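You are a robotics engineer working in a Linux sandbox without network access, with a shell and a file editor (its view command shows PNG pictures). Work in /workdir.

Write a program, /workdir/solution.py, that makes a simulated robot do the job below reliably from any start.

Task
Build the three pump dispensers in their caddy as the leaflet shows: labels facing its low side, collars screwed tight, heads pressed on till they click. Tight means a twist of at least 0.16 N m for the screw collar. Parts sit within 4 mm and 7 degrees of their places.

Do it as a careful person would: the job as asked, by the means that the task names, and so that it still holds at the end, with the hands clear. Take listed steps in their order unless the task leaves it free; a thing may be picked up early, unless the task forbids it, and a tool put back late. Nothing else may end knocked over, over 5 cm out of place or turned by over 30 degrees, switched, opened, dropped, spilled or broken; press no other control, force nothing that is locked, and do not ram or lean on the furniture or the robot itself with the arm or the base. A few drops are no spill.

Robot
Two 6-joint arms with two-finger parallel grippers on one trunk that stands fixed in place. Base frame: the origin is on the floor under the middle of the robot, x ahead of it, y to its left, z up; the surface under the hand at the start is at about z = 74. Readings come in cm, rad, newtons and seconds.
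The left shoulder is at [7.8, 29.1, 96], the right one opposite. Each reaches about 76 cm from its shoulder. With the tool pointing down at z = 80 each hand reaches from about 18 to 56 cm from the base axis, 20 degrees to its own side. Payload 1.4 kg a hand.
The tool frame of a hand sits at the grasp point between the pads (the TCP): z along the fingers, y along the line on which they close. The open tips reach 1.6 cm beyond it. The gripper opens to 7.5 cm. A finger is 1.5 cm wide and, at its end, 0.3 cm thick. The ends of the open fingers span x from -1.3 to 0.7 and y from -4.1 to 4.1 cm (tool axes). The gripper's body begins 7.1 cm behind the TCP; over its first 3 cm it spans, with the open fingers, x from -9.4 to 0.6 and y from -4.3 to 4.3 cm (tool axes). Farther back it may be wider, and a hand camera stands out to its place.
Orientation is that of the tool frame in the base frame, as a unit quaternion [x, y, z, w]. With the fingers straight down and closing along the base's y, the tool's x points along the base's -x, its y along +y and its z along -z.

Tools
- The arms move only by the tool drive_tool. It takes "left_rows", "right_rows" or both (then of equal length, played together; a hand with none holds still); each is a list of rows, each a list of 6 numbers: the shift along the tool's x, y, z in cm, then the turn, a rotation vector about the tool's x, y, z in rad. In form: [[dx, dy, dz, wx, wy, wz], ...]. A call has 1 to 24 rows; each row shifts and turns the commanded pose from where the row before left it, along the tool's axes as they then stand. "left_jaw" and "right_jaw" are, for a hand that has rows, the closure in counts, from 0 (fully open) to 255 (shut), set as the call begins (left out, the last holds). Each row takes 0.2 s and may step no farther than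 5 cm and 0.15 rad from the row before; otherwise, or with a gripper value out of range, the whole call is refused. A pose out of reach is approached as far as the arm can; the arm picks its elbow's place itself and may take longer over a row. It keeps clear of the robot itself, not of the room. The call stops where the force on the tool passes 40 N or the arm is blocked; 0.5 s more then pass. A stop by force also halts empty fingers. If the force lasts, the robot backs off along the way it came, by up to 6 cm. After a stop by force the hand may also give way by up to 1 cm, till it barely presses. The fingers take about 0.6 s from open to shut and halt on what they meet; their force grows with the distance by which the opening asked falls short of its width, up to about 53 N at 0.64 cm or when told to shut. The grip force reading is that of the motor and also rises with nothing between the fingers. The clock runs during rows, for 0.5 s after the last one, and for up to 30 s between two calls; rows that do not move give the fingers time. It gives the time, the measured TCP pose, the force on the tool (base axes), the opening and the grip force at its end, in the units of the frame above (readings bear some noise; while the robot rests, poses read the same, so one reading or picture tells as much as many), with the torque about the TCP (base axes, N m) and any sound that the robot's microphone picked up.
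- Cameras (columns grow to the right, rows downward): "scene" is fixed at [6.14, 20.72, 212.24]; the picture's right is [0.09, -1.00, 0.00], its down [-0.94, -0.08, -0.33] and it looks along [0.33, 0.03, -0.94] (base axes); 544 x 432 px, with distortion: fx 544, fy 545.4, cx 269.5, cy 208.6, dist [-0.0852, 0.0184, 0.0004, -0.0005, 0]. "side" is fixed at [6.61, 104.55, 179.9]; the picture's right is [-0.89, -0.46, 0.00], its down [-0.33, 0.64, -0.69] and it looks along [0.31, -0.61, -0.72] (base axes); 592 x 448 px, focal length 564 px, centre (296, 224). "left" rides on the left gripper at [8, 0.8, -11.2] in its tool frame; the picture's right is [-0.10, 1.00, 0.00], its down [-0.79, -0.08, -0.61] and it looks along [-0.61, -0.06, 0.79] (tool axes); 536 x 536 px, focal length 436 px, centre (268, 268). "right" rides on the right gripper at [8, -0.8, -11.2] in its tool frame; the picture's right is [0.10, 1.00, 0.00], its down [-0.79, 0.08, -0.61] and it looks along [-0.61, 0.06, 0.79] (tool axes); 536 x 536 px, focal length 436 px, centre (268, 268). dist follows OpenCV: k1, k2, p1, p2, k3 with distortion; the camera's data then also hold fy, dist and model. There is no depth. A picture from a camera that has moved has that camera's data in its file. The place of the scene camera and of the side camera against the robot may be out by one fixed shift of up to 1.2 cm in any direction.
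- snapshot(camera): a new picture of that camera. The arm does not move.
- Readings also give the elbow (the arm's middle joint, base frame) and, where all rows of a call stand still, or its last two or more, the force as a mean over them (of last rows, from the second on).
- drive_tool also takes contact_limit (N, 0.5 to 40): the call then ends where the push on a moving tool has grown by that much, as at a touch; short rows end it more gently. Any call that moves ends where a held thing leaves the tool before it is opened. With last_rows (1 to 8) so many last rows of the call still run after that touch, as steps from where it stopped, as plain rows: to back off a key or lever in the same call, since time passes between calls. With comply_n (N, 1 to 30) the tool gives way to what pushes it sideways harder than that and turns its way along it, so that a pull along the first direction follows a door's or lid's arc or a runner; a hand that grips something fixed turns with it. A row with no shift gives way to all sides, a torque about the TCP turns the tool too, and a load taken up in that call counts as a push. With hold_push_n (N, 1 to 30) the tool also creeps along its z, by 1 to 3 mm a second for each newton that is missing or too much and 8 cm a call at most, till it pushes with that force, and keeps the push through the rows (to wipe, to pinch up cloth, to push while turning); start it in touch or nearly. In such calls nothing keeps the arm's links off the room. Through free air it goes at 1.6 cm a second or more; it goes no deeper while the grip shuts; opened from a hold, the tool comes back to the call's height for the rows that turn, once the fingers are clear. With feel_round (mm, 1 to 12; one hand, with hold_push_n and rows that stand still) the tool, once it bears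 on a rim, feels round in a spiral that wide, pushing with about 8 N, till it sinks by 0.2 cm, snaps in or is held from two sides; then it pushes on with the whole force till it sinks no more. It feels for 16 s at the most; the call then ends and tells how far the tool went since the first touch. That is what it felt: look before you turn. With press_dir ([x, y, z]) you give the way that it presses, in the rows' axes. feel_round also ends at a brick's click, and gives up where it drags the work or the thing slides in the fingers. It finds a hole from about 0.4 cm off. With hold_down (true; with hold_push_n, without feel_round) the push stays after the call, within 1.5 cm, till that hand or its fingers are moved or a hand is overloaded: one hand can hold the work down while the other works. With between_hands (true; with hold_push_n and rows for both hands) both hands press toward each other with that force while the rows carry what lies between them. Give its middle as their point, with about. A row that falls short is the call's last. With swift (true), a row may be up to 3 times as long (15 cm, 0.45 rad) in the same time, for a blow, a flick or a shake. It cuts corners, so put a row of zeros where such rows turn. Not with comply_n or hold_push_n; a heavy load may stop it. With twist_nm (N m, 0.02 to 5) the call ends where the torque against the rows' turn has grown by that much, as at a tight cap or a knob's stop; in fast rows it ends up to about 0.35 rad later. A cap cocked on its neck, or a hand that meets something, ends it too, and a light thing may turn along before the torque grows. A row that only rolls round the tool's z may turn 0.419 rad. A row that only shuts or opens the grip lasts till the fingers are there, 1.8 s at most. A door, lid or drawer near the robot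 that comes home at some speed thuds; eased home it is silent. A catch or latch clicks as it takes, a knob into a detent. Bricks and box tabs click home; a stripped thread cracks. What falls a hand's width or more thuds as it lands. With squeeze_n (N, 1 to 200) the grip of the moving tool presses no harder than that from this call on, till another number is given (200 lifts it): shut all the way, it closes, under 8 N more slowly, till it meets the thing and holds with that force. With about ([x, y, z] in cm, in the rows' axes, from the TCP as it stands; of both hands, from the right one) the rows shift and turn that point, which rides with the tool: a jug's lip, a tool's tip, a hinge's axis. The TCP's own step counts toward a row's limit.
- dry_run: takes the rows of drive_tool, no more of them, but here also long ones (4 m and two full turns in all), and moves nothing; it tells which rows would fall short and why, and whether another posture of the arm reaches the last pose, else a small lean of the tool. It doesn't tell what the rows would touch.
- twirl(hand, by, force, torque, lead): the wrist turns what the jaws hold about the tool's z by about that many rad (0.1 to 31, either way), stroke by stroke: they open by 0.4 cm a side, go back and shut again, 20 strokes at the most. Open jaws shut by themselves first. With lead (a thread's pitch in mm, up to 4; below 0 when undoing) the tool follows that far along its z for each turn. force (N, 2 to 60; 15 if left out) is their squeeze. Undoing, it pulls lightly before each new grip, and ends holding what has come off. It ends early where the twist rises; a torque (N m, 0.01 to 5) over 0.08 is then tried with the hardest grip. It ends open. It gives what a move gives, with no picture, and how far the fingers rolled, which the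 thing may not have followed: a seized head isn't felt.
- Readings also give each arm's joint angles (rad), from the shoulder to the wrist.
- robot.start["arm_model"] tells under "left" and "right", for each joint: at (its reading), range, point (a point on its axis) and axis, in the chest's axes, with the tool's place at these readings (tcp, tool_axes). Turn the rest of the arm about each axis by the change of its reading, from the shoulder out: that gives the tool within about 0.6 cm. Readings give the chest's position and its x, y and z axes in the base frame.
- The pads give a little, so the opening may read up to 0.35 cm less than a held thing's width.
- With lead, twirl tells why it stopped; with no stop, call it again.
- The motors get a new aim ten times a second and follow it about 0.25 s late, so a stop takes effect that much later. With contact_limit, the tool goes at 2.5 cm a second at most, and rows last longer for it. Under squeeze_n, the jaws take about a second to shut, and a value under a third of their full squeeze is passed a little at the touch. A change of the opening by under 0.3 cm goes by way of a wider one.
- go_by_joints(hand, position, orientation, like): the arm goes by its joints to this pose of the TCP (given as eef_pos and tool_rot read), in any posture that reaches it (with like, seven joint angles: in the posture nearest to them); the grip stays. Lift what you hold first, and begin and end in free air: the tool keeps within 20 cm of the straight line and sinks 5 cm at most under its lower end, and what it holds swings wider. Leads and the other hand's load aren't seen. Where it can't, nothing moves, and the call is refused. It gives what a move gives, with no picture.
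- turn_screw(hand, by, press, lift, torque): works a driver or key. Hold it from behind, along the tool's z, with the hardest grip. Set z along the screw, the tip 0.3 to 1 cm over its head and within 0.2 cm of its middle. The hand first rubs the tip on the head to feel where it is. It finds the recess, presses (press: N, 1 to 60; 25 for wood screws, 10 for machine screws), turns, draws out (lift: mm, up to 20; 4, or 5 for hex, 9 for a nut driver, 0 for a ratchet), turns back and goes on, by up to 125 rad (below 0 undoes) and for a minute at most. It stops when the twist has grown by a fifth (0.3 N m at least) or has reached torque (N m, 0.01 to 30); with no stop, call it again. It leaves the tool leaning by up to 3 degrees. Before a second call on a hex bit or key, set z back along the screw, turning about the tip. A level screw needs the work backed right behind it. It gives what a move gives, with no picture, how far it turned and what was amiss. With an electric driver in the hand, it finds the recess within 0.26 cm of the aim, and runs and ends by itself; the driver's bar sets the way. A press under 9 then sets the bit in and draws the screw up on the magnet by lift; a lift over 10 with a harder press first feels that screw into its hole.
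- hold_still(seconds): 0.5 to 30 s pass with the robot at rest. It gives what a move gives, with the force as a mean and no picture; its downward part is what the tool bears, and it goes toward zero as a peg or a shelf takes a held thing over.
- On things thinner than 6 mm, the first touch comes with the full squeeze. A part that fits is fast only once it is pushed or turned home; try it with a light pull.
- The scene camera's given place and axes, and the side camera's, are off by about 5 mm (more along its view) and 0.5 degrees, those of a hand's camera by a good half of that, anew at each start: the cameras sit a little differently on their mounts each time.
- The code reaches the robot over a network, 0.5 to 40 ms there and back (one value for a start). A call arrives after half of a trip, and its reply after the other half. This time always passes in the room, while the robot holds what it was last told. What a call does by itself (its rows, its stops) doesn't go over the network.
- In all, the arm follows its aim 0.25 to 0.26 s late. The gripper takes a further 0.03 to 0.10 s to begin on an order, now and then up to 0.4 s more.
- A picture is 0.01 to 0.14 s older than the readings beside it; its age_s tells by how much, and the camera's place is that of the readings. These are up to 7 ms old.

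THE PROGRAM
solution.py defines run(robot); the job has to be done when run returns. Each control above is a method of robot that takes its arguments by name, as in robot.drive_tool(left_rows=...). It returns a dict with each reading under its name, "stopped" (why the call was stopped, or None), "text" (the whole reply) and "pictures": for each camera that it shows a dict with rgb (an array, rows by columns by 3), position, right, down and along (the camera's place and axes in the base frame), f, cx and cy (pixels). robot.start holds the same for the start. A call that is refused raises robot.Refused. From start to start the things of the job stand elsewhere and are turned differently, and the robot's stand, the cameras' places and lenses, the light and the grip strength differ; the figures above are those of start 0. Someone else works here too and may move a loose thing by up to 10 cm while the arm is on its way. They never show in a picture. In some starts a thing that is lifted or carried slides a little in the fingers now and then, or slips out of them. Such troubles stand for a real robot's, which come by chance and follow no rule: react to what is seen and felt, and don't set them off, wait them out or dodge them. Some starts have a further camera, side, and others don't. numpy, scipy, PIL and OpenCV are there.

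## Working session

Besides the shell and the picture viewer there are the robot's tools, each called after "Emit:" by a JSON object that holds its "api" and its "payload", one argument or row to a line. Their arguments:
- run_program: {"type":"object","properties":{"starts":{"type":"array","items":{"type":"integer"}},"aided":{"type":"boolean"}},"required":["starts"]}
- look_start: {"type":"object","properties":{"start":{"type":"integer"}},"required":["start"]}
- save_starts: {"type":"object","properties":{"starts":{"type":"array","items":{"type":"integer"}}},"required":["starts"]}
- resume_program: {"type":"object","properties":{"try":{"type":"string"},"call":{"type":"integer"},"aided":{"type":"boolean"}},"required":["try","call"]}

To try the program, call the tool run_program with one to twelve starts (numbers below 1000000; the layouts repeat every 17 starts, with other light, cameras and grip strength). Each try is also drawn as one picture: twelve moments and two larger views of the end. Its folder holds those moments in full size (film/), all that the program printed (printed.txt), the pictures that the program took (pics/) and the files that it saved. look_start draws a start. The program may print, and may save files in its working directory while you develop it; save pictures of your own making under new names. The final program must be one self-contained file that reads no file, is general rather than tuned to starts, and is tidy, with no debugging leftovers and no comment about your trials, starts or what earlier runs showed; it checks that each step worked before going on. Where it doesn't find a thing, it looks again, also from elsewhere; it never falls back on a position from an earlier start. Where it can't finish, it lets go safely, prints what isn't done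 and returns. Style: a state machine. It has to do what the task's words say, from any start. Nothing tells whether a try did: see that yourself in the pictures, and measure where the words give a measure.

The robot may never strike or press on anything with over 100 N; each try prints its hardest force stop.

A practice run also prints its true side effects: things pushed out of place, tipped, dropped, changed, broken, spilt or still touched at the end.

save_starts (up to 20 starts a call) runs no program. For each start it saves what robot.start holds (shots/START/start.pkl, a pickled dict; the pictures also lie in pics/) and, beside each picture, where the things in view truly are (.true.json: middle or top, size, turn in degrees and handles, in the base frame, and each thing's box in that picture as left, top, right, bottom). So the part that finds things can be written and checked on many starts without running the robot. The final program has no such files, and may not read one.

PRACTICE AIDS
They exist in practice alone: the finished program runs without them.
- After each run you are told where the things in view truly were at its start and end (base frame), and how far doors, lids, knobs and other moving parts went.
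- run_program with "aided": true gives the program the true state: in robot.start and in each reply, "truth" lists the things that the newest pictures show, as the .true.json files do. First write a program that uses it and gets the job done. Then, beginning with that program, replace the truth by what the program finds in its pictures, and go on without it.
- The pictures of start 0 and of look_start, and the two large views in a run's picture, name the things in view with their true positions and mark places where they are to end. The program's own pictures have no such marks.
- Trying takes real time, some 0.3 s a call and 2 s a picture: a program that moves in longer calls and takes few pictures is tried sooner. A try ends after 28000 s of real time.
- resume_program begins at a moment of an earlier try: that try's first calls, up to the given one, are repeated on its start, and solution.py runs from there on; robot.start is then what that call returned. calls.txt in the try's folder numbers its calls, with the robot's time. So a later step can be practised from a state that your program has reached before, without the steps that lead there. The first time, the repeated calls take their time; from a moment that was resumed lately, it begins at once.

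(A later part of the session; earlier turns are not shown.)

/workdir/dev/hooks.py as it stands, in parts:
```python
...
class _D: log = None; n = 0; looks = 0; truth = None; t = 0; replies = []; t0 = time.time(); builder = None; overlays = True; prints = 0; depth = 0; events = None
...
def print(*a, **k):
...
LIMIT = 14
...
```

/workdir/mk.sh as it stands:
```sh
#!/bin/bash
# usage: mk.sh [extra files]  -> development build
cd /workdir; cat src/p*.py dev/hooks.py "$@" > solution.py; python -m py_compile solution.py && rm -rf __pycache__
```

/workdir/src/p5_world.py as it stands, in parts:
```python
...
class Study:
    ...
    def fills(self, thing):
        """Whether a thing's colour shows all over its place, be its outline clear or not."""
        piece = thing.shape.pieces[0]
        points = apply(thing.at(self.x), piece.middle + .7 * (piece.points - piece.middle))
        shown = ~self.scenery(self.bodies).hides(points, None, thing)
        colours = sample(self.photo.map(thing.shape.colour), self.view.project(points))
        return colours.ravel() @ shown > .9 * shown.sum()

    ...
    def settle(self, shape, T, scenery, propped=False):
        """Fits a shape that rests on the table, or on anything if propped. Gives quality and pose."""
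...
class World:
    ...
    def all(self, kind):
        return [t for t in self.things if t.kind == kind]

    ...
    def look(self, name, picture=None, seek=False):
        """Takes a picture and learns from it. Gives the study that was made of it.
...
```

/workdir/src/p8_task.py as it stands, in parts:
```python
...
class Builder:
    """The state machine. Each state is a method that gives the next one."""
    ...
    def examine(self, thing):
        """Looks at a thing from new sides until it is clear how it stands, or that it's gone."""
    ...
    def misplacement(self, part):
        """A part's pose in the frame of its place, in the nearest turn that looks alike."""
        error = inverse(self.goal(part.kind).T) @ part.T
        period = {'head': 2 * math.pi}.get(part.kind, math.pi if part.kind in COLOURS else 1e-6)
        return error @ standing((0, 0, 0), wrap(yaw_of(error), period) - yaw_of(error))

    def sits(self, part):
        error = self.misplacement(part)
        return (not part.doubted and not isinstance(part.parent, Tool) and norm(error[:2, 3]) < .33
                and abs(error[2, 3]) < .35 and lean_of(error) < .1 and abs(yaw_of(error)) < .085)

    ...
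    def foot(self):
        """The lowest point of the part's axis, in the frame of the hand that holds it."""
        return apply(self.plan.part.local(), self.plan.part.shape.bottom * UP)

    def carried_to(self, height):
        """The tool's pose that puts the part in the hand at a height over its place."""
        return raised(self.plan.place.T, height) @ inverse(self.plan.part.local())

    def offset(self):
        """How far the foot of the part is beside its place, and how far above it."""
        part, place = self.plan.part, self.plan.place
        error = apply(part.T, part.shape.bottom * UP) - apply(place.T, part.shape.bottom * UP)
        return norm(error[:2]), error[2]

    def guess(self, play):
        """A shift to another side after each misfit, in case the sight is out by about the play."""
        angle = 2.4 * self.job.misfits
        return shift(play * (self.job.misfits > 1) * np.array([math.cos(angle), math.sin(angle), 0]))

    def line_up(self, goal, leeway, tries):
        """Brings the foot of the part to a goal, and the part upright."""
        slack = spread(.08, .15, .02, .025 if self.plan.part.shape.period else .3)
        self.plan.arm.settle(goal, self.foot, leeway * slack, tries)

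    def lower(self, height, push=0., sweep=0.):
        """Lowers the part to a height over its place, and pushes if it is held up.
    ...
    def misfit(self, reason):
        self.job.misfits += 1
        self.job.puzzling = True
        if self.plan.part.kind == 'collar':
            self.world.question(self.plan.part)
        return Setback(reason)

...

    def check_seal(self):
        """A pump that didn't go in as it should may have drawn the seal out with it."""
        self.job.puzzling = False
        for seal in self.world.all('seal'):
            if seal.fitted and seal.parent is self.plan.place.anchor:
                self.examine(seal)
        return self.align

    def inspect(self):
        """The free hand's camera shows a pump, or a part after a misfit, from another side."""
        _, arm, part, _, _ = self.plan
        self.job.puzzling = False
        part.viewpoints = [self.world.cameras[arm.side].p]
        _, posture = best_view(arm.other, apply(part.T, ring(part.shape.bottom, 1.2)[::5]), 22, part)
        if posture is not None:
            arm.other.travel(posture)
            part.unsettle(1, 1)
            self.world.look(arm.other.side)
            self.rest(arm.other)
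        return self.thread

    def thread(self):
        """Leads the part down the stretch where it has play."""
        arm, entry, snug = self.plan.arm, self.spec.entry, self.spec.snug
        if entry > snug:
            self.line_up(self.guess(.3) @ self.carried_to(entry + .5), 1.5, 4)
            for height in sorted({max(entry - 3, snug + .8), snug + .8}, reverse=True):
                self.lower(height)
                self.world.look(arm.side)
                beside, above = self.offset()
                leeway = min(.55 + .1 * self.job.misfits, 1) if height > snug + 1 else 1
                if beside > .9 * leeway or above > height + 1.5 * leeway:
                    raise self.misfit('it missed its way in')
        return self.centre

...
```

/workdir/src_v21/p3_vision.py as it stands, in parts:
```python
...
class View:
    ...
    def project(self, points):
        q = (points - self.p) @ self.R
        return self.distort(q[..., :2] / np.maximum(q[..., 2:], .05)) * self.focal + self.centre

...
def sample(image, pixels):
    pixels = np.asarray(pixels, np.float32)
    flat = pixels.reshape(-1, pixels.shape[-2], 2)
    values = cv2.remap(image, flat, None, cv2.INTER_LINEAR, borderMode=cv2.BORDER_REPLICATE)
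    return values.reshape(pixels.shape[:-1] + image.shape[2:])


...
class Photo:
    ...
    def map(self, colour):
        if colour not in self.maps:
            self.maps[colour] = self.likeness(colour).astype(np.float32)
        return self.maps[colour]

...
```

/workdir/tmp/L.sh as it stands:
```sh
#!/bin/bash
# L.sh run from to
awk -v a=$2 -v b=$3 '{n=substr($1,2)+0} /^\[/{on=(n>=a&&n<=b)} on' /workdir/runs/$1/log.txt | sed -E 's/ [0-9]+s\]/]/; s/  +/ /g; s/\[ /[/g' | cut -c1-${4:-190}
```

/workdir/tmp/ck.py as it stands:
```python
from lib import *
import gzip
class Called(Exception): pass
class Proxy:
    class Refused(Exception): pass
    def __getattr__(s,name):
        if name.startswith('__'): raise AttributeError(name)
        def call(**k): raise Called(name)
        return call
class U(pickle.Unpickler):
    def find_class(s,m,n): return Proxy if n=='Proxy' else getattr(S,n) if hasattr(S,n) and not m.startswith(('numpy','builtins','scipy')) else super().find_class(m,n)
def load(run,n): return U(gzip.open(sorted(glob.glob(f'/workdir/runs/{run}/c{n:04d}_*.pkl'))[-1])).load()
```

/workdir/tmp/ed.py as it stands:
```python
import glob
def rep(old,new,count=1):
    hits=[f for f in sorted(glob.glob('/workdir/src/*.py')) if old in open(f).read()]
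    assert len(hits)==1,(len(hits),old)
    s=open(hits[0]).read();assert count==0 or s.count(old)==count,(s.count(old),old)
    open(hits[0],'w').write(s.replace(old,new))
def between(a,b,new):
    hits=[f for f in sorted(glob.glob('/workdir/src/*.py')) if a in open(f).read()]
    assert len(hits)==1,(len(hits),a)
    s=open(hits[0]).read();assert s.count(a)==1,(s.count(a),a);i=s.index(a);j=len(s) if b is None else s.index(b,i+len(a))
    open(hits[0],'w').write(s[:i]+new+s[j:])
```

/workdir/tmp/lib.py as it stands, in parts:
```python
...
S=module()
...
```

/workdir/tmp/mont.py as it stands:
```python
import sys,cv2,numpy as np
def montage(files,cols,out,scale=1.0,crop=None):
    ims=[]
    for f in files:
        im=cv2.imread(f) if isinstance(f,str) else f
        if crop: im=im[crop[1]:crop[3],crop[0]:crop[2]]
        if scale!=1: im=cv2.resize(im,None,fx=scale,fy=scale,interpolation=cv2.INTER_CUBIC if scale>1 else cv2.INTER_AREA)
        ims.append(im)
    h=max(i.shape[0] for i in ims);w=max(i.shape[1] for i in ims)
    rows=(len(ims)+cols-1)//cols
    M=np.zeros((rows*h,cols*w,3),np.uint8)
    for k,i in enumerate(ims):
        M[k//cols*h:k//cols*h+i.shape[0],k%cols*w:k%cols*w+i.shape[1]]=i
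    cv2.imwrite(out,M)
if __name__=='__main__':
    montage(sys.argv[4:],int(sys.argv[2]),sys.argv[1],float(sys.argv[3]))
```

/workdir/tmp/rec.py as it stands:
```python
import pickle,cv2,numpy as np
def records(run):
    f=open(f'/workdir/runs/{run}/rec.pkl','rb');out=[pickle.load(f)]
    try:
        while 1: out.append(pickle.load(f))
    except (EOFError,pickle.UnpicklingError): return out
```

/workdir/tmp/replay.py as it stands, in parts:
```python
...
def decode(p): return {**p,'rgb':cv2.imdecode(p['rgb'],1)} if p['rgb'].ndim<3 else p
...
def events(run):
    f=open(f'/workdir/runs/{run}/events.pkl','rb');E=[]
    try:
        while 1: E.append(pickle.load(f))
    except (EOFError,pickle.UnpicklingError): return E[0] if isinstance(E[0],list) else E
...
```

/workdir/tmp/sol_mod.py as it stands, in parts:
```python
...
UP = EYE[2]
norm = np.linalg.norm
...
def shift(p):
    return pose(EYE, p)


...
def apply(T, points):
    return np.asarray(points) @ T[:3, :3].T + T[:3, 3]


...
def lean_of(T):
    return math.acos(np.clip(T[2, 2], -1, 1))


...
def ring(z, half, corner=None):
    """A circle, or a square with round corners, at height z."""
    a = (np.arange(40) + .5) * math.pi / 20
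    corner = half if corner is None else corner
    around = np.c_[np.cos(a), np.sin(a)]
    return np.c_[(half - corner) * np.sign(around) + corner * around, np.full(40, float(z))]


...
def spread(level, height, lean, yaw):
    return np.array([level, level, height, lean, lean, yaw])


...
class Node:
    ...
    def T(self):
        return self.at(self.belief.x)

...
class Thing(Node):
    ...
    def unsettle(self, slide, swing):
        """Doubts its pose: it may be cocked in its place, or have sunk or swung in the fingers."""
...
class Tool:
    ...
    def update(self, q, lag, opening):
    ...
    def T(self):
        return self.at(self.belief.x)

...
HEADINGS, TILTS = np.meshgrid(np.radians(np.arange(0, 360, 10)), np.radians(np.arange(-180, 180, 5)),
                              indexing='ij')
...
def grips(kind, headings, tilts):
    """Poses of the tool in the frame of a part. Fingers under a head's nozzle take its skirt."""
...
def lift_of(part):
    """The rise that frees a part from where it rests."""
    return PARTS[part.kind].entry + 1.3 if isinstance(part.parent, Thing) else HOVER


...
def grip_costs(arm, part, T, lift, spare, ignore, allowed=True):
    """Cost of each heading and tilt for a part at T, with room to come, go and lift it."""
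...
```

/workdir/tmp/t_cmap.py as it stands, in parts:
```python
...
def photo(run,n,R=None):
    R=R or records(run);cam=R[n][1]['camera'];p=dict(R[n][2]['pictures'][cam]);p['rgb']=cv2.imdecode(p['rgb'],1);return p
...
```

```bash
cd /workdir && python tmp/mont.py /tmp/m.png 4 0.8 runs/025_start42/o0247_left.jpg runs/025_start42/o0249_left.jpg runs/025_start42/o0811_left.jpg runs/025_start42/o0815_right.jpg runs/025_start55/o0274_left.jpg runs/025_start55/o0278_left.jpg runs/025_start55/o0280_left.jpg runs/025_start55/o0282_left.jpg; cat tmp/replay.py; cat tmp/t_insp.py | head -40
```

```text
"""Runs the present perception over the events of a recorded run."""
from lib import *
from rec import records
class Robot:
    def __init__(s,start): s.start=start
def decode(p): return {**p,'rgb':cv2.imdecode(p['rgb'],1)} if p['rgb'].ndim<3 else p
MID={'seal':(0,0,.64),'pump':(0,0,-3.6),'caddy':(0,0,3.1),'collar':(0,0,1.1),'head':(0,-1.55,1.1)}
def err(t,truth):
    c=S.apply(t.T,MID.get(t.kind,(0,0,6.1)));o=[a for a in truth if KIND.get(a['name'])==t.kind]
    if not o: return np.full(3,np.nan)
    return c-min((np.array(a['centre'],float) for a in o),key=lambda p:np.linalg.norm(p-c))
def events(run):
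    f=open(f'/workdir/runs/{run}/events.pkl','rb');E=[]
    try:
        while 1: E.append(pickle.load(f))
    except (EOFError,pickle.UnpicklingError): return E[0] if isinstance(E[0],list) else E
def replay(run,upto=9999,hook=None,skip=None):
    R=records(run);E=events(run)
    w=S.World(Robot(R[0]));truth=R[0].get('truth')
    get=lambda i:None if i is None else w.tools[i] if isinstance(i,str) else w.things[i]
    for n,state,op,*a in E:
        if n>upto: break
        if op=='update': w.tools[a[0]].update(*a[1:])
        elif op=='look':
            n+=not a[1]
            if n>=len(R): break
            if skip and skip(n,state,a[0]): continue
            pic=R[0]['pictures'][a[0]] if a[1] else decode(R[n][2]['pictures'][a[0]])
            if n: truth=R[n][2].get('truth',truth)
            st=w.look(a[0],pic,a[2])
            if hook: hook(w,n,state,a[0],pic,st,truth)
        elif op=='lose': w.lose(get(a[0]))
        elif op=='loosen': get(a[0]).loosen(a[1])
        elif op=='spin': get(a[0]).spin(*a[1:])
        elif op=='attach':
            t=get(a[0]);t.attach(get(a[1]),a[2])
            if state=='release': t.anchor[2,3]=S.PARTS[t.kind].seat or S.CADDY_FLOOR;w.let_go=t
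        elif op=='take': w.take(get(a[0]),get(a[1]),a[2])
        elif op=='put':
            t,p,T,d,before,grip=get(a[0]),get(a[1]),*a[2:]
            if isinstance(p,S.Tool): w.take(t,p,grip)
            elif p is None: t.put(None,S.shift((t.p-before[:3,3])*(1,1,0))@T,d)
            else:
                e=S.inverse(p.T)@t.T
                t.put(p,T if p.kind!='caddy' else S.standing((e[0,3],e[1,3],T[2,3]),S.yaw_of(e)),d);t.fitted=True;w.let_go=None
    return w
from ck import *
import os
for run in sys.argv[1:]:
    o=[]
    for f in sorted(glob.glob(f'/workdir/runs/{run}/c*_thread.pkl')):
        b=U(gzip.open(f)).load()
        if b.plan.part.kind!='pump': continue
        b.world.mirages=[]
        _,arm,part,_,pl=b.plan
        part.viewpoints=[b.world.cameras[arm.side].p]
        c,q=S.best_view(arm.other,S.apply(part.T,S.ring(part.shape.bottom,1.2)[::5]),22,part)
        if q is None: o.append('none');continue
        v=arm.other.view_from(q);ray=S.apply(part.T,(0,0,-11))-v.p;d=np.linalg.norm(ray)
        sw=np.cross(arm.tool.T[:3,1],part.T[:3,2])
        o.append('%s%s y%.2f sw%.2f d%.0f'%(pl.anchor.kind[0],arm.side[0],abs(ray@arm.tool.T[:3,1])/d,np.linalg.norm(np.cross(sw,ray/d)),d))
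    print(run,*o[:6],sep=' | ',flush=True)
```

View /tmp/m.png

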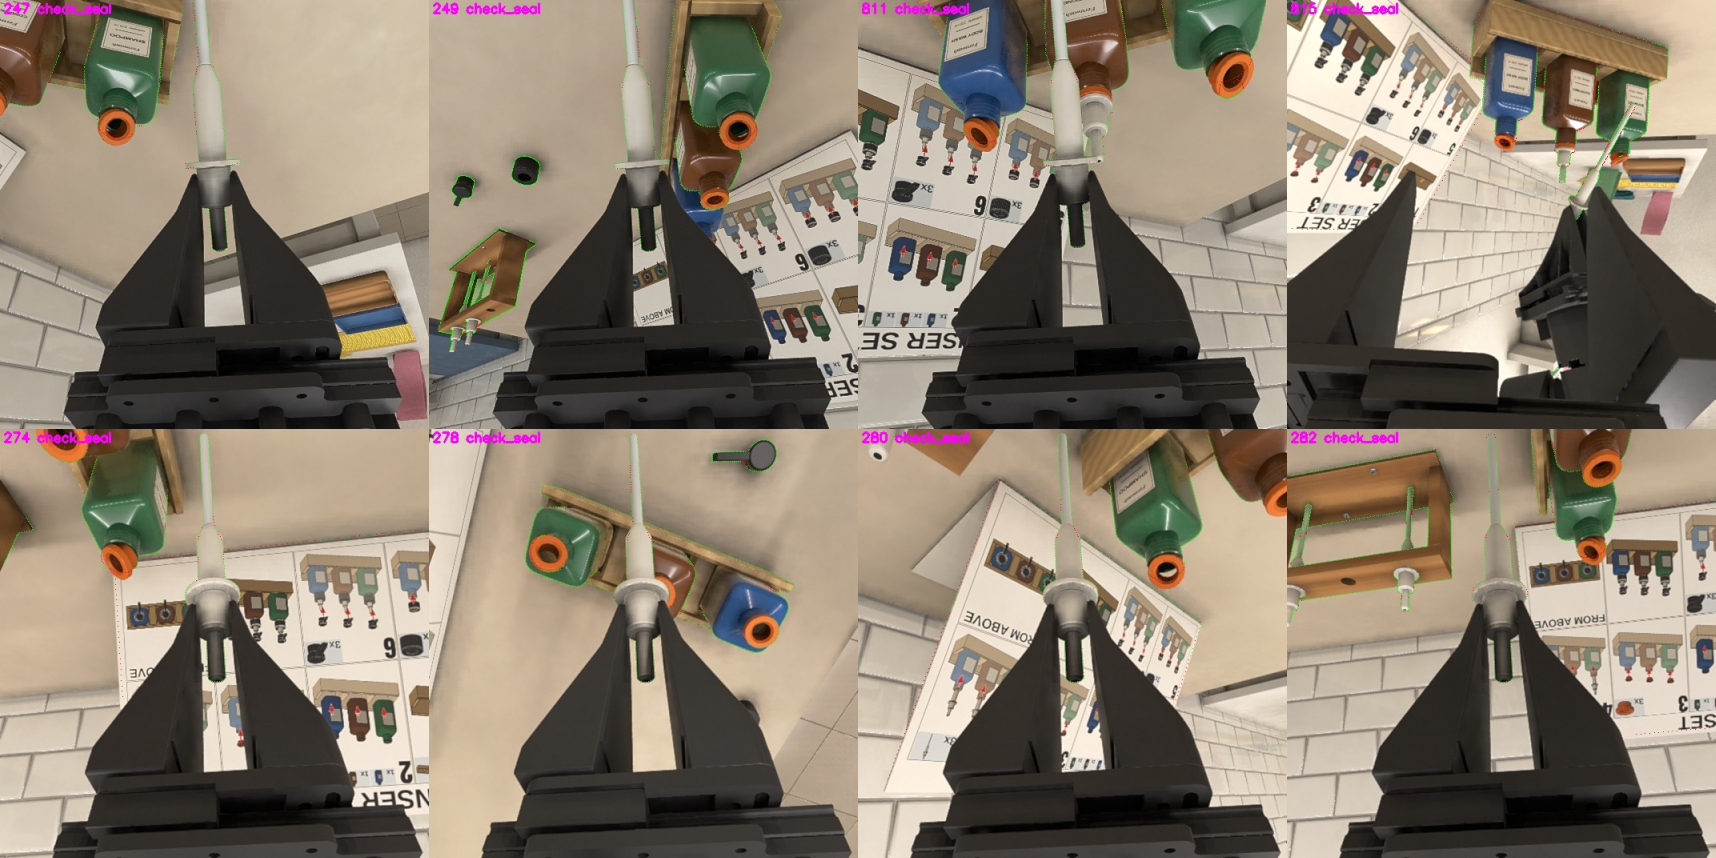

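```bash
cd /workdir/tmp && export OMP_NUM_THREADS=1 OPENBLAS_NUM_THREADS=1 && cat lib.py | head -20 && cat > t_cock.py <<'E'
from ck import *
from replay import events, decode, records
cases=[('025_start42',245,250),('025_start42',809,824),('025_start55',272,283),('025_start68',363,368)]
for run,n0,n1 in cases:
    R=records(run);E=events(run)
    for slide,swing in ((3,5),(4,7)):
        b=load(run,n0);w=b.world
        seal=[s for s in w.all('seal') if s.fitted and s.parent is b.plan.place.anchor][0]
        seal.unsettle(slide,swing);w.let_go=seal
        print(run,n0,slide,swing)
        for n,state,op,*a in E:
            if n<n0 or n>=n1: continue
            if op=='update': w.tools[a[0]].update(*a[1:])
            elif op=='look':
                n+=not a[1]
                st=w.look(a[0],decode(R[n][2]['pictures'][a[0]]),a[2])
                e=b.misplacement(seal)
                tr=[(t['centre'],t.get('tilt')) for t in R[n][2].get('truth',[]) if t['name']=='neck seal' and np.linalg.norm(np.array(t['centre'])-seal.middle)<3]
                print('  ',n,a[0],'q %.2f f %.2f sh %.2f'%(st.qualities.get(seal,-1),st.firmness.get(seal,-1),st.shares.get(seal,-1)),'mid',S.apply(e,(0,0,.64)).round(2),'lean %.0f'%np.degrees(S.lean_of(e)),b.sits(seal),tr)
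        if seal.located:
            for arm in b.arms:
                c=S.grip_costs(arm,seal,seal.T,S.lift_of(seal),S.WIDE,[])
                k=np.unravel_index(c.argmin(),c.shape);T=seal.T@S.grips('seal',S.HEADINGS[k],S.TILTS[k])
                print('   pick',arm.side,'%.2f'%c.min(),np.isfinite(c).sum(),'slant %.2f'%T[2,1],'tilt',np.degrees(S.TILTS[k]).round())
E
python t_cock.py
```

```text
import sys,glob,types,pickle,json,cv2,numpy as np,math,time
sys.path[:0]=['/workdir/tmp']
np.set_printoptions(precision=2,suppress=True,linewidth=200)
def module():
    src=''.join(open(f).read() for f in sorted(glob.glob('/workdir/src/p*.py')))
    open('/workdir/tmp/sol_mod.py','w').write(src)
    import sol_mod;return sol_mod
S=module()
KIND={'neck seal':'seal','screw collar':'collar','pump head':'head','caddy':'caddy','pump':'pump',**{c+' bottle':c for c in('green','brown','blue')}}
def true_poses(T):
    out=[]
    for t in T:
        if t['name'] not in KIND: continue
        k=KIND[t['name']];yaw=math.radians(t['yaw']);sh=S.SHAPES[k];p=np.array(t['centre'],float)-S.turn(2,yaw)@(0,-1.55 if k=='head' else 0,0)
        p[2]-={'seal':.64,'pump':-3.6,'caddy':3.1,'collar':1.1,'head':1.1}.get(k,6.1);out.append((k,p,yaw))
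    return out
def compare(world,T):
    o=[];TP=true_poses(T)
    for t in world.things:
        if t.kind in('rack','leaflet'):
025_start42 245 3 5
   247 left q 0.95 f 0.94 sh 0.76 mid [ 0.06 -0.04  1.23] lean 24 False [([54.2, 41.0, 87.8], 31)]
   249 left q 1.00 f 1.00 sh 1.47 mid [0.08 0.08 1.17] lean 26 False [([54.2, 41.0, 87.8], 31)]
   pick left 0.16 438 slant 0.02 tilt 55.0
   pick right inf 0 slant -0.40 tilt -180.0
025_start42 245 4 7
   247 left q 0.96 f 0.96 sh 0.76 mid [ 0.07 -0.04  1.23] lean 26 False [([54.2, 41.0, 87.8], 31)]
   249 left q 0.98 f 0.97 sh 1.32 mid [0.09 0.08 1.18] lean 27 False [([54.2, 41.0, 87.8], 31)]
   pick left 0.18 437 slant -0.03 tilt 55.0
   pick right inf 0 slant -0.44 tilt -180.0
025_start42 809 3 5
   811 left q 0.79 f 0.72 sh 0.75 mid [-0.09  0.11  1.21] lean 32 False [([65.3, 30.0, 87.8], 33)]
   815 right q 1.00 f 1.00 sh 0.95 mid [-0.09  0.11  1.23] lean 33 False [([65.3, 30.0, 87.8], 33)]
   819 left q 0.96 f 0.94 sh 1.20 mid [-0.09  0.09  1.23] lean 32 False [([65.3, 30.0, 87.8], 33)]
   823 right q 0.97 f 0.96 sh 0.97 mid [-0.08  0.09  1.23] lean 32 False [([65.3, 30.0, 87.8], 33)]
   pick left 0.93 55 slant 0.27 tilt 70.0
   pick right inf 0 slant -0.19 tilt -180.0
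025_start42 809 4 7
   811 left q 0.66 f 0.38 sh 0.75 mid [-0.06  0.09  1.22] lean 31 False [([65.3, 30.0, 87.8], 33)]
   815 right q 1.00 f 1.00 sh 0.94 mid [-0.07  0.07  1.25] lean 32 False [([65.3, 30.0, 87.8], 33)]
   819 left q 0.96 f 0.94 sh 1.20 mid [-0.07  0.08  1.24] lean 32 False [([65.3, 30.0, 87.8], 33)]
   823 right q 0.97 f 0.96 sh 0.97 mid [-0.07  0.08  1.23] lean 32 False [([65.3, 30.0, 87.8], 33)]
   pick left 0.94 54 slant 0.28 tilt 70.0
   pick right inf 0 slant -0.19 tilt -180.0
025_start55 272 3 5
   274 left q 0.69 f 0.67 sh 0.80 mid [-0.2  -0.06  1.09] lean 39 False [([47.9, 40.4, 87.9], 41)]
   278 left q 1.00 f 1.00 sh 1.23 mid [-0.05 -0.15  1.28] lean 39 False [([47.9, 40.4, 87.9], 41)]
   280 left q 0.96 f 0.95 sh 1.12 mid [-0.07 -0.14  1.24] lean 39 False [([47.9, 40.4, 87.9], 41)]
   282 left q 0.93 f 0.92 sh 1.05 mid [-0.07 -0.14  1.25] lean 40 False [([47.9, 40.4, 87.9], 41)]
   pick left 0.23 232 slant -0.05 tilt -30.0
   pick right inf 0 slant 0.64 tilt -180.0
025_start55 272 4 7
   274 left q 0.74 f 0.67 sh 0.80 mid [-0.19 -0.12  1.06] lean 36 False [([47.9, 40.4, 87.9], 41)]
   278 left q 1.00 f 1.00 sh 1.28 mid [-0.1  -0.17  1.18] lean 36 False [([47.9, 40.4, 87.9], 41)]
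   280 left q 0.94 f 0.91 sh 1.07 mid [-0.1  -0.17  1.17] lean 36 False [([47.9, 40.4, 87.9], 41)]
   282 left q 0.98 f 0.97 sh 1.01 mid [-0.1  -0.16  1.2 ] lean 38 False [([47.9, 40.4, 87.9], 41)]
   pick left 0.17 239 slant 0.03 tilt -20.0
   pick right inf 0 slant 0.62 tilt -180.0
025_start68 363 3 5
   365 left q -1.00 f -1.00 sh 0.80 mid [0.02 0.04 0.64] lean 0 False []
   367 left q -1.00 f -1.00 sh 0.85 mid [0.02 0.04 0.64] lean 0 False []
   pick left 0.08 370 slant 0.00 tilt -65.0
   pick right inf 0 slant 0.00 tilt -180.0
025_start68 363 4 7
   365 left q -1.00 f -1.00 sh 0.80 mid [0.02 0.04 0.64] lean 0 False []
   367 left q -1.00 f -1.00 sh 0.85 mid [0.02 0.04 0.64] lean 0 False []
   pick left 0.08 370 slant 0.00 tilt -65.0
   pick right inf 0 slant 0.00 tilt -180.0
```

```bash
cd /workdir/tmp && python - <<'E'
from ed import *
between('''    def check_seal(self):''','''    def inspect(self):''','''    def check_seal(self):
        """A pump that was drawn out again may have cocked the seal, or taken it along."""
        self.job.puzzling = False
        for seal in self.world.all('seal'):
            if seal.fitted and seal.parent is self.plan.place.anchor:
                seal.unsettle(3, 5)
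                self.world.let_go = seal
                self.examine(seal)
                seal.fitted = self.sits(seal)
        return self.choose

''')
rep('''                beside, above = self.offset()
                leeway = min(.55 + .1 * self.job.misfits, 1) if height > snug + 1 else 1
                if beside > .9 * leeway or above > height + 1.5 * leeway:
                    raise self.misfit('it missed its way in')
''','''                beside, above = self.offset(entry - height)
                if beside > .9 or above > height + 1.5:
                    raise self.misfit('it missed its way in')
''')
rep('''        if entry > snug:
            self.line_up(''','''        self.job.puzzling = self.plan.part.kind == 'pump'
        if entry > snug:
            self.line_up(''')
between('''    def offset(self):''','''    def guess(self''','''    def offset(self, rise=0.):
        """How far the part's axis is beside its place, and above it, at a rise over its foot."""
        part, place = self.plan.part, self.plan.place
        point = (part.shape.bottom + rise) * UP
        error = apply(part.T, point) - apply(place.T, point)
        return norm(error[:2]), error[2]

''')
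E
cd ..; bash tmp/L.sh 025_start57 755 800 200 | grep -v settle | head -60
```

```text
[755] look scene 0.1s cad0.45
[756] look side 0.1s 
[756] == approach collar of the blue bottle left cost 1.49 tilt -25 collar [51.53 2.63 74. ] 
[757] jaws (5.58,) 5.64 0.0
[761] look left 0.7s fin1.00 fin1.00 rac1.00 MISS collar
[761] collar true [51.7 2.7 75.1] yaw -40.0 tilt 0 err [-0.17 -0.07 0. ] dyaw -0.0 lean 0.0 Q-1.00/1.00 
[761] == grasp collar of the blue bottle 
[765] look left 0.3s fin0.93 fin1.00 rac1.00 MISS collar
[765] collar true [51.7 2.7 75.1] yaw -40.0 tilt 0 err [-0.17 -0.07 0. ] dyaw -0.0 lean 0.0 Q-1.00/1.00 
[765] PRINT collar of the blue bottle: the collar is no longer where it was
[765] collar true [51.7 2.7 75.1] yaw -40.0 tilt 0 err [-0.17 -0.07 0. ] dyaw -0.0 lean 0.0
[765] == recover collar of the blue bottle 
[767] jaws (5.64,) 5.64 0.1
[768] == choose collar of the blue bottle 
[769] look scene 0.1s 
[770] look side 0.1s 
[770] == approach collar of the blue bottle left cost 2.65 tilt -25 collar [51.54 2.63 74. ] 
[771] jaws (5.58,) 5.64 0.0
[773] END 1.00 facing 1.00 scale 21 votes 4.0 table collar true [51.7 2.7 75.1] yaw -40.0 tilt 0 err [-0.15 -0.11 0. ] dyaw -0.0 lean 0.0
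[773] look left 0.1s fin1.00 fin1.00 rac0.63 col0.55
[773] collar true [51.7 2.7 75.1] yaw -40.0 tilt 0 err [-0.15 -0.11 0. ] dyaw -0.0 lean 0.0 Q0.55/1.00 
[773] == grasp collar of the blue bottle 
[775] look left 0.2s fin0.82 fin1.00 rac0.46 MISS collar
[775] collar true [51.7 2.7 75.1] yaw -40.0 tilt 0 err [-0.16 -0.1 0. ] dyaw -0.0 lean 0.0 Q-1.00/1.00 
[775] PRINT collar of the blue bottle: the collar is no longer where it was
[775] collar true [51.7 2.7 75.1] yaw -40.0 tilt 0 err [-0.16 -0.1 0. ] dyaw -0.0 lean 0.0
[775] == recover collar of the blue bottle 
[777] jaws (5.64,) 5.64 0.0
[778] == choose collar of the blue bottle 
[779] look scene 0.1s 
[780] look side 0.1s 
[780] == approach collar of the blue bottle left cost 4.62 tilt -20 collar [51.54 2.6 74. ] 
[781] jaws (5.58,) 5.64 0.0
[783] END 1.00 facing 0.99 scale 21 votes 4.0 table collar true [51.7 2.7 75.1] yaw -40.0 tilt 0 err [-0.14 -0.06 -0. ] dyaw 0.0 lean 0.0
[783] look left 0.1s fin1.00 fin1.00 rac1.00 col0.47
[783] collar true [51.7 2.7 75.1] yaw -40.0 tilt 0 err [-0.14 -0.06 -0. ] dyaw 0.0 lean 0.0 Q0.47/1.00 
[783] == grasp collar of the blue bottle 
[785] look left 0.5s fin1.00 fin1.00 rac1.00 MISS collar
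[785] collar true [51.7 2.7 75.1] yaw -40.0 tilt 0 err [-0.14 -0.07 -0. ] dyaw 0.0 lean 0.0 Q-1.00/1.00 
[785] PRINT collar of the blue bottle: the collar is no longer where it was
[785] collar true [51.7 2.7 75.1] yaw -40.0 tilt 0 err [-0.14 -0.07 -0. ] dyaw 0.0 lean 0.0
[785] == recover collar of the blue bottle 
[787] jaws (5.64,) 5.64 0.0
[788] == choose collar of the blue bottle 
[789] look scene 0.1s 
[790] look side 0.1s 
[790] == approach collar of the blue bottle left cost 5.29 tilt -30 collar [51.55 2.63 74. ] 
[791] jaws (5.58,) 5.64 0.1
[793] END 1.00 facing 1.00 scale 20 votes 4.0 table collar true [51.7 2.7 75.1] yaw -40.0 tilt 0 err [-0.15 -0.07 -0. ] dyaw -0.0 lean 0.0
[793] look left 0.1s fin1.00 fin1.00 rac0.99 col0.62
[793] collar true [51.7 2.7 75.1] yaw -40.0 tilt 0 err [-0.15 -0.07 -0. ] dyaw -0.0 lean 0.0 Q0.62/1.00 
[793] == grasp collar of the blue bottle 
[795] look left 0.4s fin0.83 fin1.00 rac0.55 MISS collar
[795] collar true [51.7 2.7 75.1] yaw -40.0 tilt 0 err [-0.16 -0.07 -0. ] dyaw -0.0 lean 0.0 Q-1.00/1.00 
[795] PRINT collar of the blue bottle: the collar is no longer where it was
[795] collar true [51.7 2.7 75.1] yaw -40.0 tilt 0 err [-0.16 -0.07 -0. ] dyaw -0.0 lean 0.0
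[795] == recover collar of the blue bottle 
[797] jaws (5.64,) 5.64 0.0
[798] == choose collar of the blue bottle 
[799] look scene 0.1s 
```

```bash
cd /workdir && R=runs/025_start57; python tmp/mont.py /tmp/m.png 3 0.9 $R/o0761_left.jpg $R/o0765_left.jpg $R/o0783_left.jpg; cat src/p3_vision.py | sed -n 1,125p
```

```text
# ------------------------------------------------------------------------------------ vision

# Blur makes things look smaller by about this many pixels all round.
BLEED = .4


class View:
    """A camera's lens at a pose whose axes are the picture's right, down and along."""

    def __init__(self, picture, T):
        self.R, self.p = T[:3, :3], T[:3, 3]
        self.focal = np.array([picture['f'], picture.get('fy', picture['f'])])
        self.centre = np.array([picture['cx'], picture['cy']]) - .5
        self.distortion = picture.get('dist')
        self.size = np.array(picture['rgb'].shape[1::-1])

    def distort(self, xy):
        if self.distortion is None:
            return xy
        k1, k2, p1, p2, k3 = self.distortion
        x, y = xy[..., 0], xy[..., 1]
        r = np.minimum(x * x + y * y, 1.)
        gain = 1 + r * (k1 + r * (k2 + r * k3))
        return np.stack([x * gain + 2 * p1 * x * y + p2 * (r + 2 * x * x),
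                         y * gain + p1 * (r + 2 * y * y) + 2 * p2 * x * y], -1)

    def project(self, points):
        q = (points - self.p) @ self.R
        return self.distort(q[..., :2] / np.maximum(q[..., 2:], .05)) * self.focal + self.centre

    def depth(self, points):
        return (points - self.p) @ self.R[:, 2]

    def scale(self, point):
        """Pixels for each cm at that point."""
        return self.focal[0] / max(self.depth(point), 2.)

    def inside(self, pixels, border=4):
        return np.all((pixels > border) & (pixels < self.size - 1 - border), -1)

    def on_level(self, pixels, z):
        """Where the rays of these pixels meet the level z; far off if they don't."""
        seen = (np.asarray(pixels, float) - self.centre) / self.focal
        xy = seen
        for _ in range(4):
            xy = xy + seen - self.distort(xy)
        rays = xy @ self.R[:, :2].T + self.R[:, 2]
        reach = (z - self.p[2]) / (rays[..., 2:] + 1e-9)
        return self.p + rays * np.where(reach > 0, reach, 1e3)

    def slopes(self, points, normals):
        """How fast the pixels of points move along their normals with a twist of the points."""
        moved = self.project(points + .01 * EYE[:, None]) - self.project(points)
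        pull = np.einsum('kij,ij->ik', moved, normals) / .01
        return np.c_[pull, np.cross(points, pull)]


def outline(shape, T, view, spacing=2.5):
    """Points on a shape's outline, in its own frame, and their outward normals in the picture."""
    points, normals = [np.zeros((0, 3))], [np.zeros((0, 2))]
    eye = apply(inverse(T), view.p)
    for piece in shape.pieces:
        corners = apply(T, piece.points)
        if view.depth(corners).min() < .5:
            continue
        pixels = view.project(corners)
        start = cv2.convexHull(pixels.astype(np.float32), returnPoints=False).ravel()
        end = np.roll(start, -1)
        edges = pixels[end] - pixels[start]
        lengths = norm(edges, axis=1) + 1e-9
        way = np.r_[0, np.cumsum(lengths)]
        count = int(np.clip(way[-1] / spacing, 8, 240))
        at = (np.arange(count) + .5) * way[-1] / count
        k = np.searchsorted(way, at) - 1
        share = ((at - way[k]) / lengths[k])[:, None]
        found = piece.points[start[k]] * (1 - share) + piece.points[end[k]] * share
        free = np.ones(count, bool)
        for other in shape.pieces:
            if other is not piece:
                free &= np.isinf(other.hit(eye, found - eye, .02))
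        points.append(found[free])
        normals.append((edges[k, ::-1] * (1, -1) / lengths[k, None])[free])
    return np.vstack(points), np.vstack(normals)


def sample(image, pixels):
    pixels = np.asarray(pixels, np.float32)
    flat = pixels.reshape(-1, pixels.shape[-2], 2)
    values = cv2.remap(image, flat, None, cv2.INTER_LINEAR, borderMode=cv2.BORDER_REPLICATE)
    return values.reshape(pixels.shape[:-1] + image.shape[2:])


def commonest_colour(pixels):
    """The colour that most of the brighter pixels share."""
    logs = np.log(pixels + 1.)
    logs = logs[logs.mean(1) > np.percentile(logs.mean(1), 80) - .6]
    hues = np.diff(logs, axis=1)
    trials = hues[::max(1, len(hues) // 80)]
    close = norm(trials[:, None] - hues, axis=2) < .03
    return np.exp(np.median(logs[close[close.sum(1).argmax()]], axis=0)) - 1


class Photo:
    """A picture, balanced so that the table is grey, and its maps of the parts' colours.

    White things take on the shade of what is round them, and so do the bottles' glossy flanks
    when seen from close by: any edge may be theirs.
    """

    def __init__(self, rgb, table_colour, close):
        self.glossy = ('white', *COLOURS) if close else ('white',)
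        self.image = rgb.astype(np.float32) / np.float32(table_colour)
        r, g, b = cv2.split(cv2.GaussianBlur(self.image, (0, 0), .6))
        total = r + g + b + .1
        self.light, self.red, self.yellow = (r + g + b) / 3, (r - g) / total, (g - b) / total
        self.maps = {}

    def map(self, colour):
        if colour not in self.maps:
            self.maps[colour] = self.likeness(colour).astype(np.float32)
        return self.maps[colour]

    def likeness(self, colour):
        light, red, yellow = self.light, self.red, self.yellow
        if colour == 'orange':
```

View /tmp/m.png

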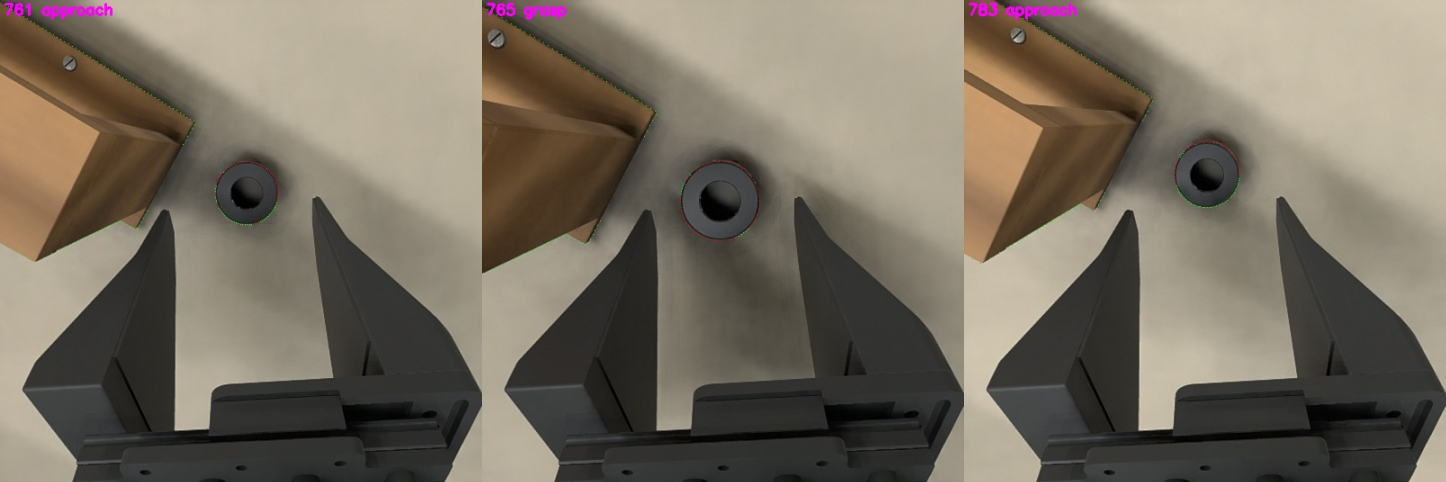

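```bash
cd /workdir && sed -n 123,200p src/p3_vision.py; cd tmp; cat > t_dark.py <<'E'
from ck import *
from replay import events, decode, records
run='025_start57';R=records(run);E=events(run)
b=load(run,756);w=b.world;c=b.plan.part
for n,state,op,*a in E:
    if n<756 or n>=766: continue
    if op=='update': w.tools[a[0]].update(*a[1:])
    elif op=='look':
        n+=not a[1]
        st=w.look(a[0],decode(R[n][2]['pictures'][a[0]]),a[2])
        v=st.view;print(n,w.table_colours['left'],st.qualities.get(c),st.fills(c))
        for r,z in ((.5,2.2),(1.1,2.2),(1.4,2.2),(1.7,2.1),(1.9,2.1),(2.3,2.1)):
            p=v.project(S.apply(c.T,S.ring(z,r)[::5]))
            print(r,S.sample(st.photo.light,p).ravel().round(2),S.sample(st.photo.map('dark'),p).ravel().round(1),S.sample(st.photo.yellow,p).ravel().round(2))
E
python t_dark.py
```

```text
    def likeness(self, colour):
        light, red, yellow = self.light, self.red, self.yellow
        if colour == 'orange':
            return ramp(red, .07, .17) * ramp(red - 1.15 * yellow, -.01, .03)
        if colour == 'brown':
            return ramp(red, .03, .09) * ramp(red - 1.15 * yellow, -.03, .01) * ramp(light, .8, .55)
        if colour == 'wood':
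            return (ramp(yellow, .02, .055) * ramp(yellow - 1.05 * red, -.01, .01)
                    * ramp(red, 0, .02))
        if colour == 'rack':
            return ramp(red, .04, .09) * ramp(red - .7 * yellow, -.01, .015)
        if colour == 'green':
            return ramp(red, -.04, -.1) * ramp(yellow, -.05, 0)
        if colour == 'blue':
            return ramp(yellow, -.06, -.13) * ramp(red, -.01, -.05)
        if colour == 'dark':
            return ramp(light, .75, .4) * ramp(np.hypot(red, yellow + .015), .11, .06)
        if colour == 'table':
            return ramp(light, .4, .6) * ramp(np.hypot(red, yellow), .04, .02) * (1 - self.map('paper'))
        if colour == 'paper':
            return ramp(light, .6, .8) * ramp(red + yellow, -.01, -.025)
        return (ramp(light, .4, .6) * ramp(red + yellow, 0, -.03)
                * ramp(np.hypot(red, yellow + .02), .09, .05))

    def grain(self, width):
        """How clearly the picture has edges of one direction, as vectors of twice their angle."""
        if width not in self.maps:
            image = cv2.GaussianBlur(np.sqrt(self.image), (0, 0), .4 + .3 * width)
            x, y = (cv2.Sobel(image, -1, k, 1 - k) * width / 8 for k in (1, 0))
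            sums = np.dstack([(x * x - y * y).sum(2), (2 * x * y).sum(2), (x * x + y * y).sum(2)])
            sums = cv2.GaussianBlur(sums, (0, 0), .8 * width)
            self.maps[width] = sums[..., :2] / (sums[..., 2:] + 2e-4)
        return self.maps[width]

    def borders(self, pixels, normals, width):
        """How well the picture's edges, of whatever colours, run across the normals."""
        x, y = np.moveaxis(normals, -1, 0)
        grain = sample(self.grain(width), pixels)
        return grain[..., 0] * (x * x - y * y) + grain[..., 1] * 2 * x * y

    def edges(self, colour, pixels, normals, reach):
        """Offset along each normal to where the colour ends, and how clear that edge is."""
        steps = np.arange(-int(2 * reach) - 8, int(2 * reach) + 9) / 2
        lines = pixels[:, None] + steps[:, None] * normals[:, None]
        aside = normals[:, None, ::-1] * (-.6, .6)
        colours = (sample(self.image, lines + aside) + sample(self.image, lines - aside)) / 2
        sums = np.cumsum(sample(self.map(colour), lines), 1)
        at = np.arange(8, len(steps) - 8)
        drop = (sums[:, at - 2] - sums[:, at - 7] - sums[:, at + 6] + sums[:, at + 1]) / 5
        contrast = norm(colours[:, at + 1] - colours[:, at - 1], axis=2)
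        if colour in self.glossy:
            drop = np.maximum(drop, self.borders(lines[:, at], normals[:, None], 1) - .2)
        best = (np.maximum(drop, 0) * contrast * (1 - .4 * (steps[at] / (reach + 1)) ** 2)).argmax(1)
        row = np.arange(len(pixels))
        near = at[best, None] + np.arange(-3, 4)
        change = colours[row, near[:, -1]] - colours[row, near[:, 0]]
        slope = colours[row[:, None], near + 1] - colours[row[:, None], near - 1]
        mass = np.maximum(np.einsum('ijk,ik->ij', slope, change), 0) ** 2 + 1e-15
        clear = ramp(drop[row, best], .15, .45) * ramp(contrast[row, best], .02, .08)
        return (mass * steps[near]).sum(1) / mass.sum(1) + BLEED, clear

    def search(self, colour, pixels, normals, window, blocked):
        """Shifts of an outline within a window, and how well it borders the colour at each."""
        step = max(1., window / 14)
        shifts = np.c_[tuple(grid(*[np.arange(-int(window / step), int(window / step) + 1)] * 2))]
        every = 1 + len(pixels) // 100
        lines = pixels[::every] + step * shifts[:, None]
        reach = normals[::every] * (.5 + step)
        inner, outer = (sample(self.map(colour), lines + k * reach) for k in (-1, 1))
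        fit = inner - outer
        if colour in self.glossy:
            fit = .4 * fit + .7 * self.borders(lines, normals[::every], round(.4 + step / 2))
        usable = 1 - sample(blocked, lines)
        return step * shifts, (fit * usable).sum(1) / np.maximum(usable.sum(1), .7 * usable.shape[1])


761 [181. 172. 153.] None True
0.5 [0.37 0.26 0.03 0.01 0.01 0.01 0.21 0.37] [1.  1.  1.  1.  0.7 1.  1.  1. ] [-0.02 -0.02  0.02  0.03 -0.03  0.02 -0.02 -0.02]
1.1 [0.4  0.39 0.41 0.36 0.33 0.29 0.32 0.37] [1. 1. 1. 1. 1. 1. 1. 1.] [-0.04 -0.04 -0.04 -0.04 -0.04 -0.04 -0.04 -0.05]
1.4 [0.39 0.38 0.4  0.34 0.3  0.26 0.3  0.36] [1. 1. 1. 1. 1. 1. 1. 1.] [-0.04 -0.04 -0.04 -0.04 -0.04 -0.04 -0.04 -0.04]
1.7 [0.21 0.41 0.45 0.49 0.58 0.5  0.54 0.35] [1.  1.  0.9 0.7 0.5 0.7 0.6 1. ] [ 0.02 -0.01 -0.01 -0.01  0.    0.   -0.    0.01]
1.9 [0.38 0.53 0.47 0.54 0.61 0.53 0.59 0.43] [1.  0.6 0.8 0.6 0.4 0.6 0.4 0.9] [ 0.02 -0.01 -0.01 -0.    0.    0.    0.    0.01]
2.3 [0.66 0.62 0.48 0.58 0.68 0.56 0.66 0.62] [0.3 0.4 0.8 0.5 0.2 0.5 0.3 0.4] [-0. -0. -0. -0.  0.  0.  0.  0.]
765 [174. 166. 147.] None False
0.5 [0.44 0.31 0.01 0.01 0.01 0.01 0.13 0.43] [0.9 1.  1.  1.  1.  1.  1.  0.9] [-0.02 -0.03  0.01 -0.02 -0.    0.02 -0.01 -0.02]
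1.1 [0.44 0.45 0.49 0.52 0.49 0.43 0.42 0.43] [0.9 0.9 0.8 0.6 0.8 0.9 1.  0.9] [-0.04 -0.04 -0.04 -0.05 -0.05 -0.05 -0.04 -0.04]
1.4 [0.43 0.43 0.47 0.54 0.47 0.39 0.4  0.43] [0.9 0.9 0.8 0.6 0.8 1.  1.  0.9] [-0.04 -0.04 -0.05 -0.05 -0.05 -0.05 -0.05 -0.05]
1.7 [0.19 0.38 0.55 0.39 0.41 0.47 0.42 0.24] [1.  1.  0.6 1.  1.  0.8 0.9 1. ] [ 0.04 -0.01 -0.02 -0.   -0.01 -0.   -0.01  0.01]
1.9 [0.32 0.52 0.57 0.44 0.41 0.44 0.48 0.39] [1.  0.7 0.5 0.9 1.  0.9 0.8 1. ] [ 0.01 -0.01 -0.02 -0.   -0.01 -0.   -0.    0.  ]
2.3 [0.66 0.64 0.56 0.52 0.46 0.41 0.55 0.6 ] [0.2 0.3 0.5 0.7 0.8 1.  0.6 0.4] [-0.01 -0.01 -0.01 -0.01  0.    0.01  0.   -0.  ]
```

```bash
cd /workdir/tmp && python - <<'E'
from ed import *
rep("return colours.ravel() @ shown > .9 * shown.sum()","return colours.ravel() @ shown > .75 * shown.sum()")
E
cd ..; cat dev/x5.py; cat > dev/x7.py <<'E'

_thread = Builder.thread
def thread(self):
    job = self.job
    if self.plan.part.kind == 'pump' and job.kind == 'pump' and not getattr(job, 'forced', False):
        job.forced = True
        self.line_up(self.carried_to(11.7), 1.5, 4)
        self.lower(8.2)
        a = 2.1 * job.pocket
        self.plan.arm.settle(shift((.5 * math.cos(a), .5 * math.sin(a), 0)) @ self.carried_to(8.2), self.foot, spread(.1, .3, .03, .3), 2)
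        raise self.misfit('FORCED')
    return _thread(self)
Builder.thread = thread
def stop_at(b): return b.setbacks >= LIMIT or _D.n > 900 or b.job and b.job.kind == 'collar'
E
./mk.sh dev/x7.py; bash tmp/L.sh 025_start57 174 186 200 | grep -v settle
```

```text
def stop_at(b): return b.setbacks >= 6 or _D.n > 400 or not b.gathering
[174] look left 0.1s rac1.00 pum0.86 pum0.95 pum0.88
[174] pump true [50.2 22.9 94.7] yaw -140.0 tilt 1 err [-0.36 0.07 0.02] dyaw 0.0 lean 0.3 Q0.88/1.95 inhand [-0.05 0.01 0.01] [0.1 0.3 0.2]
[174] rack [49.81 16.99 80.1 ]
[174] == inspect green bottle 
[177] look right 0.7s fin1.00 fin0.99 sea0.96 sea0.76 cad0.83 bro1.00 rac0.98 col1.00 hea1.00 hea1.00 hea1.00 pum0.51 pum0.72 pum0.54
[177] pump true [50.2 23. 94.7] yaw -140.0 tilt 1 err [-0.35 -0.17 0.26] dyaw -0.0 lean 1.0 Q0.54/1.77 inhand [-0.25 -0. -0.12] [0.7 -0. 0.2]
[177] rack [49.75 16.93 80.1 ]
[179] == thread green bottle 
[182] st F [2.0, 0.3, 0.7] M [-0.06, 0.07, 0.02] lag [15 -35 35 -30 14 -3] open 1.38 off 0.23 8.76 
[183] look left 0.4s rac0.96 pum0.86 pum0.89 pum0.71
[183] pump true [50.2 23.4 90.8] yaw -139.0 tilt 1 err [-0.26 -0.16 0.26] dyaw -0.0 lean 1.1 Q0.71/1.86 inhand [-0.26 0.01 -0.12] [-0.3 0. 0.2]
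[183] rack [49.74 16.92 80.1 ]
[183] PRINT green bottle: it missed its way in
[183] pump true [50.2 23.4 90.8] yaw -139.0 tilt 1 err [-0.26 -0.16 0.26] dyaw -0.0 lean 1.1
[183] == recover green bottle 
[185] == choose green bottle 
[185] == gather green bottle 
[185] == put_aside green bottle 
[185] == align green bottle 
[185] == check_seal green bottle 
[185] == align green bottle 
```

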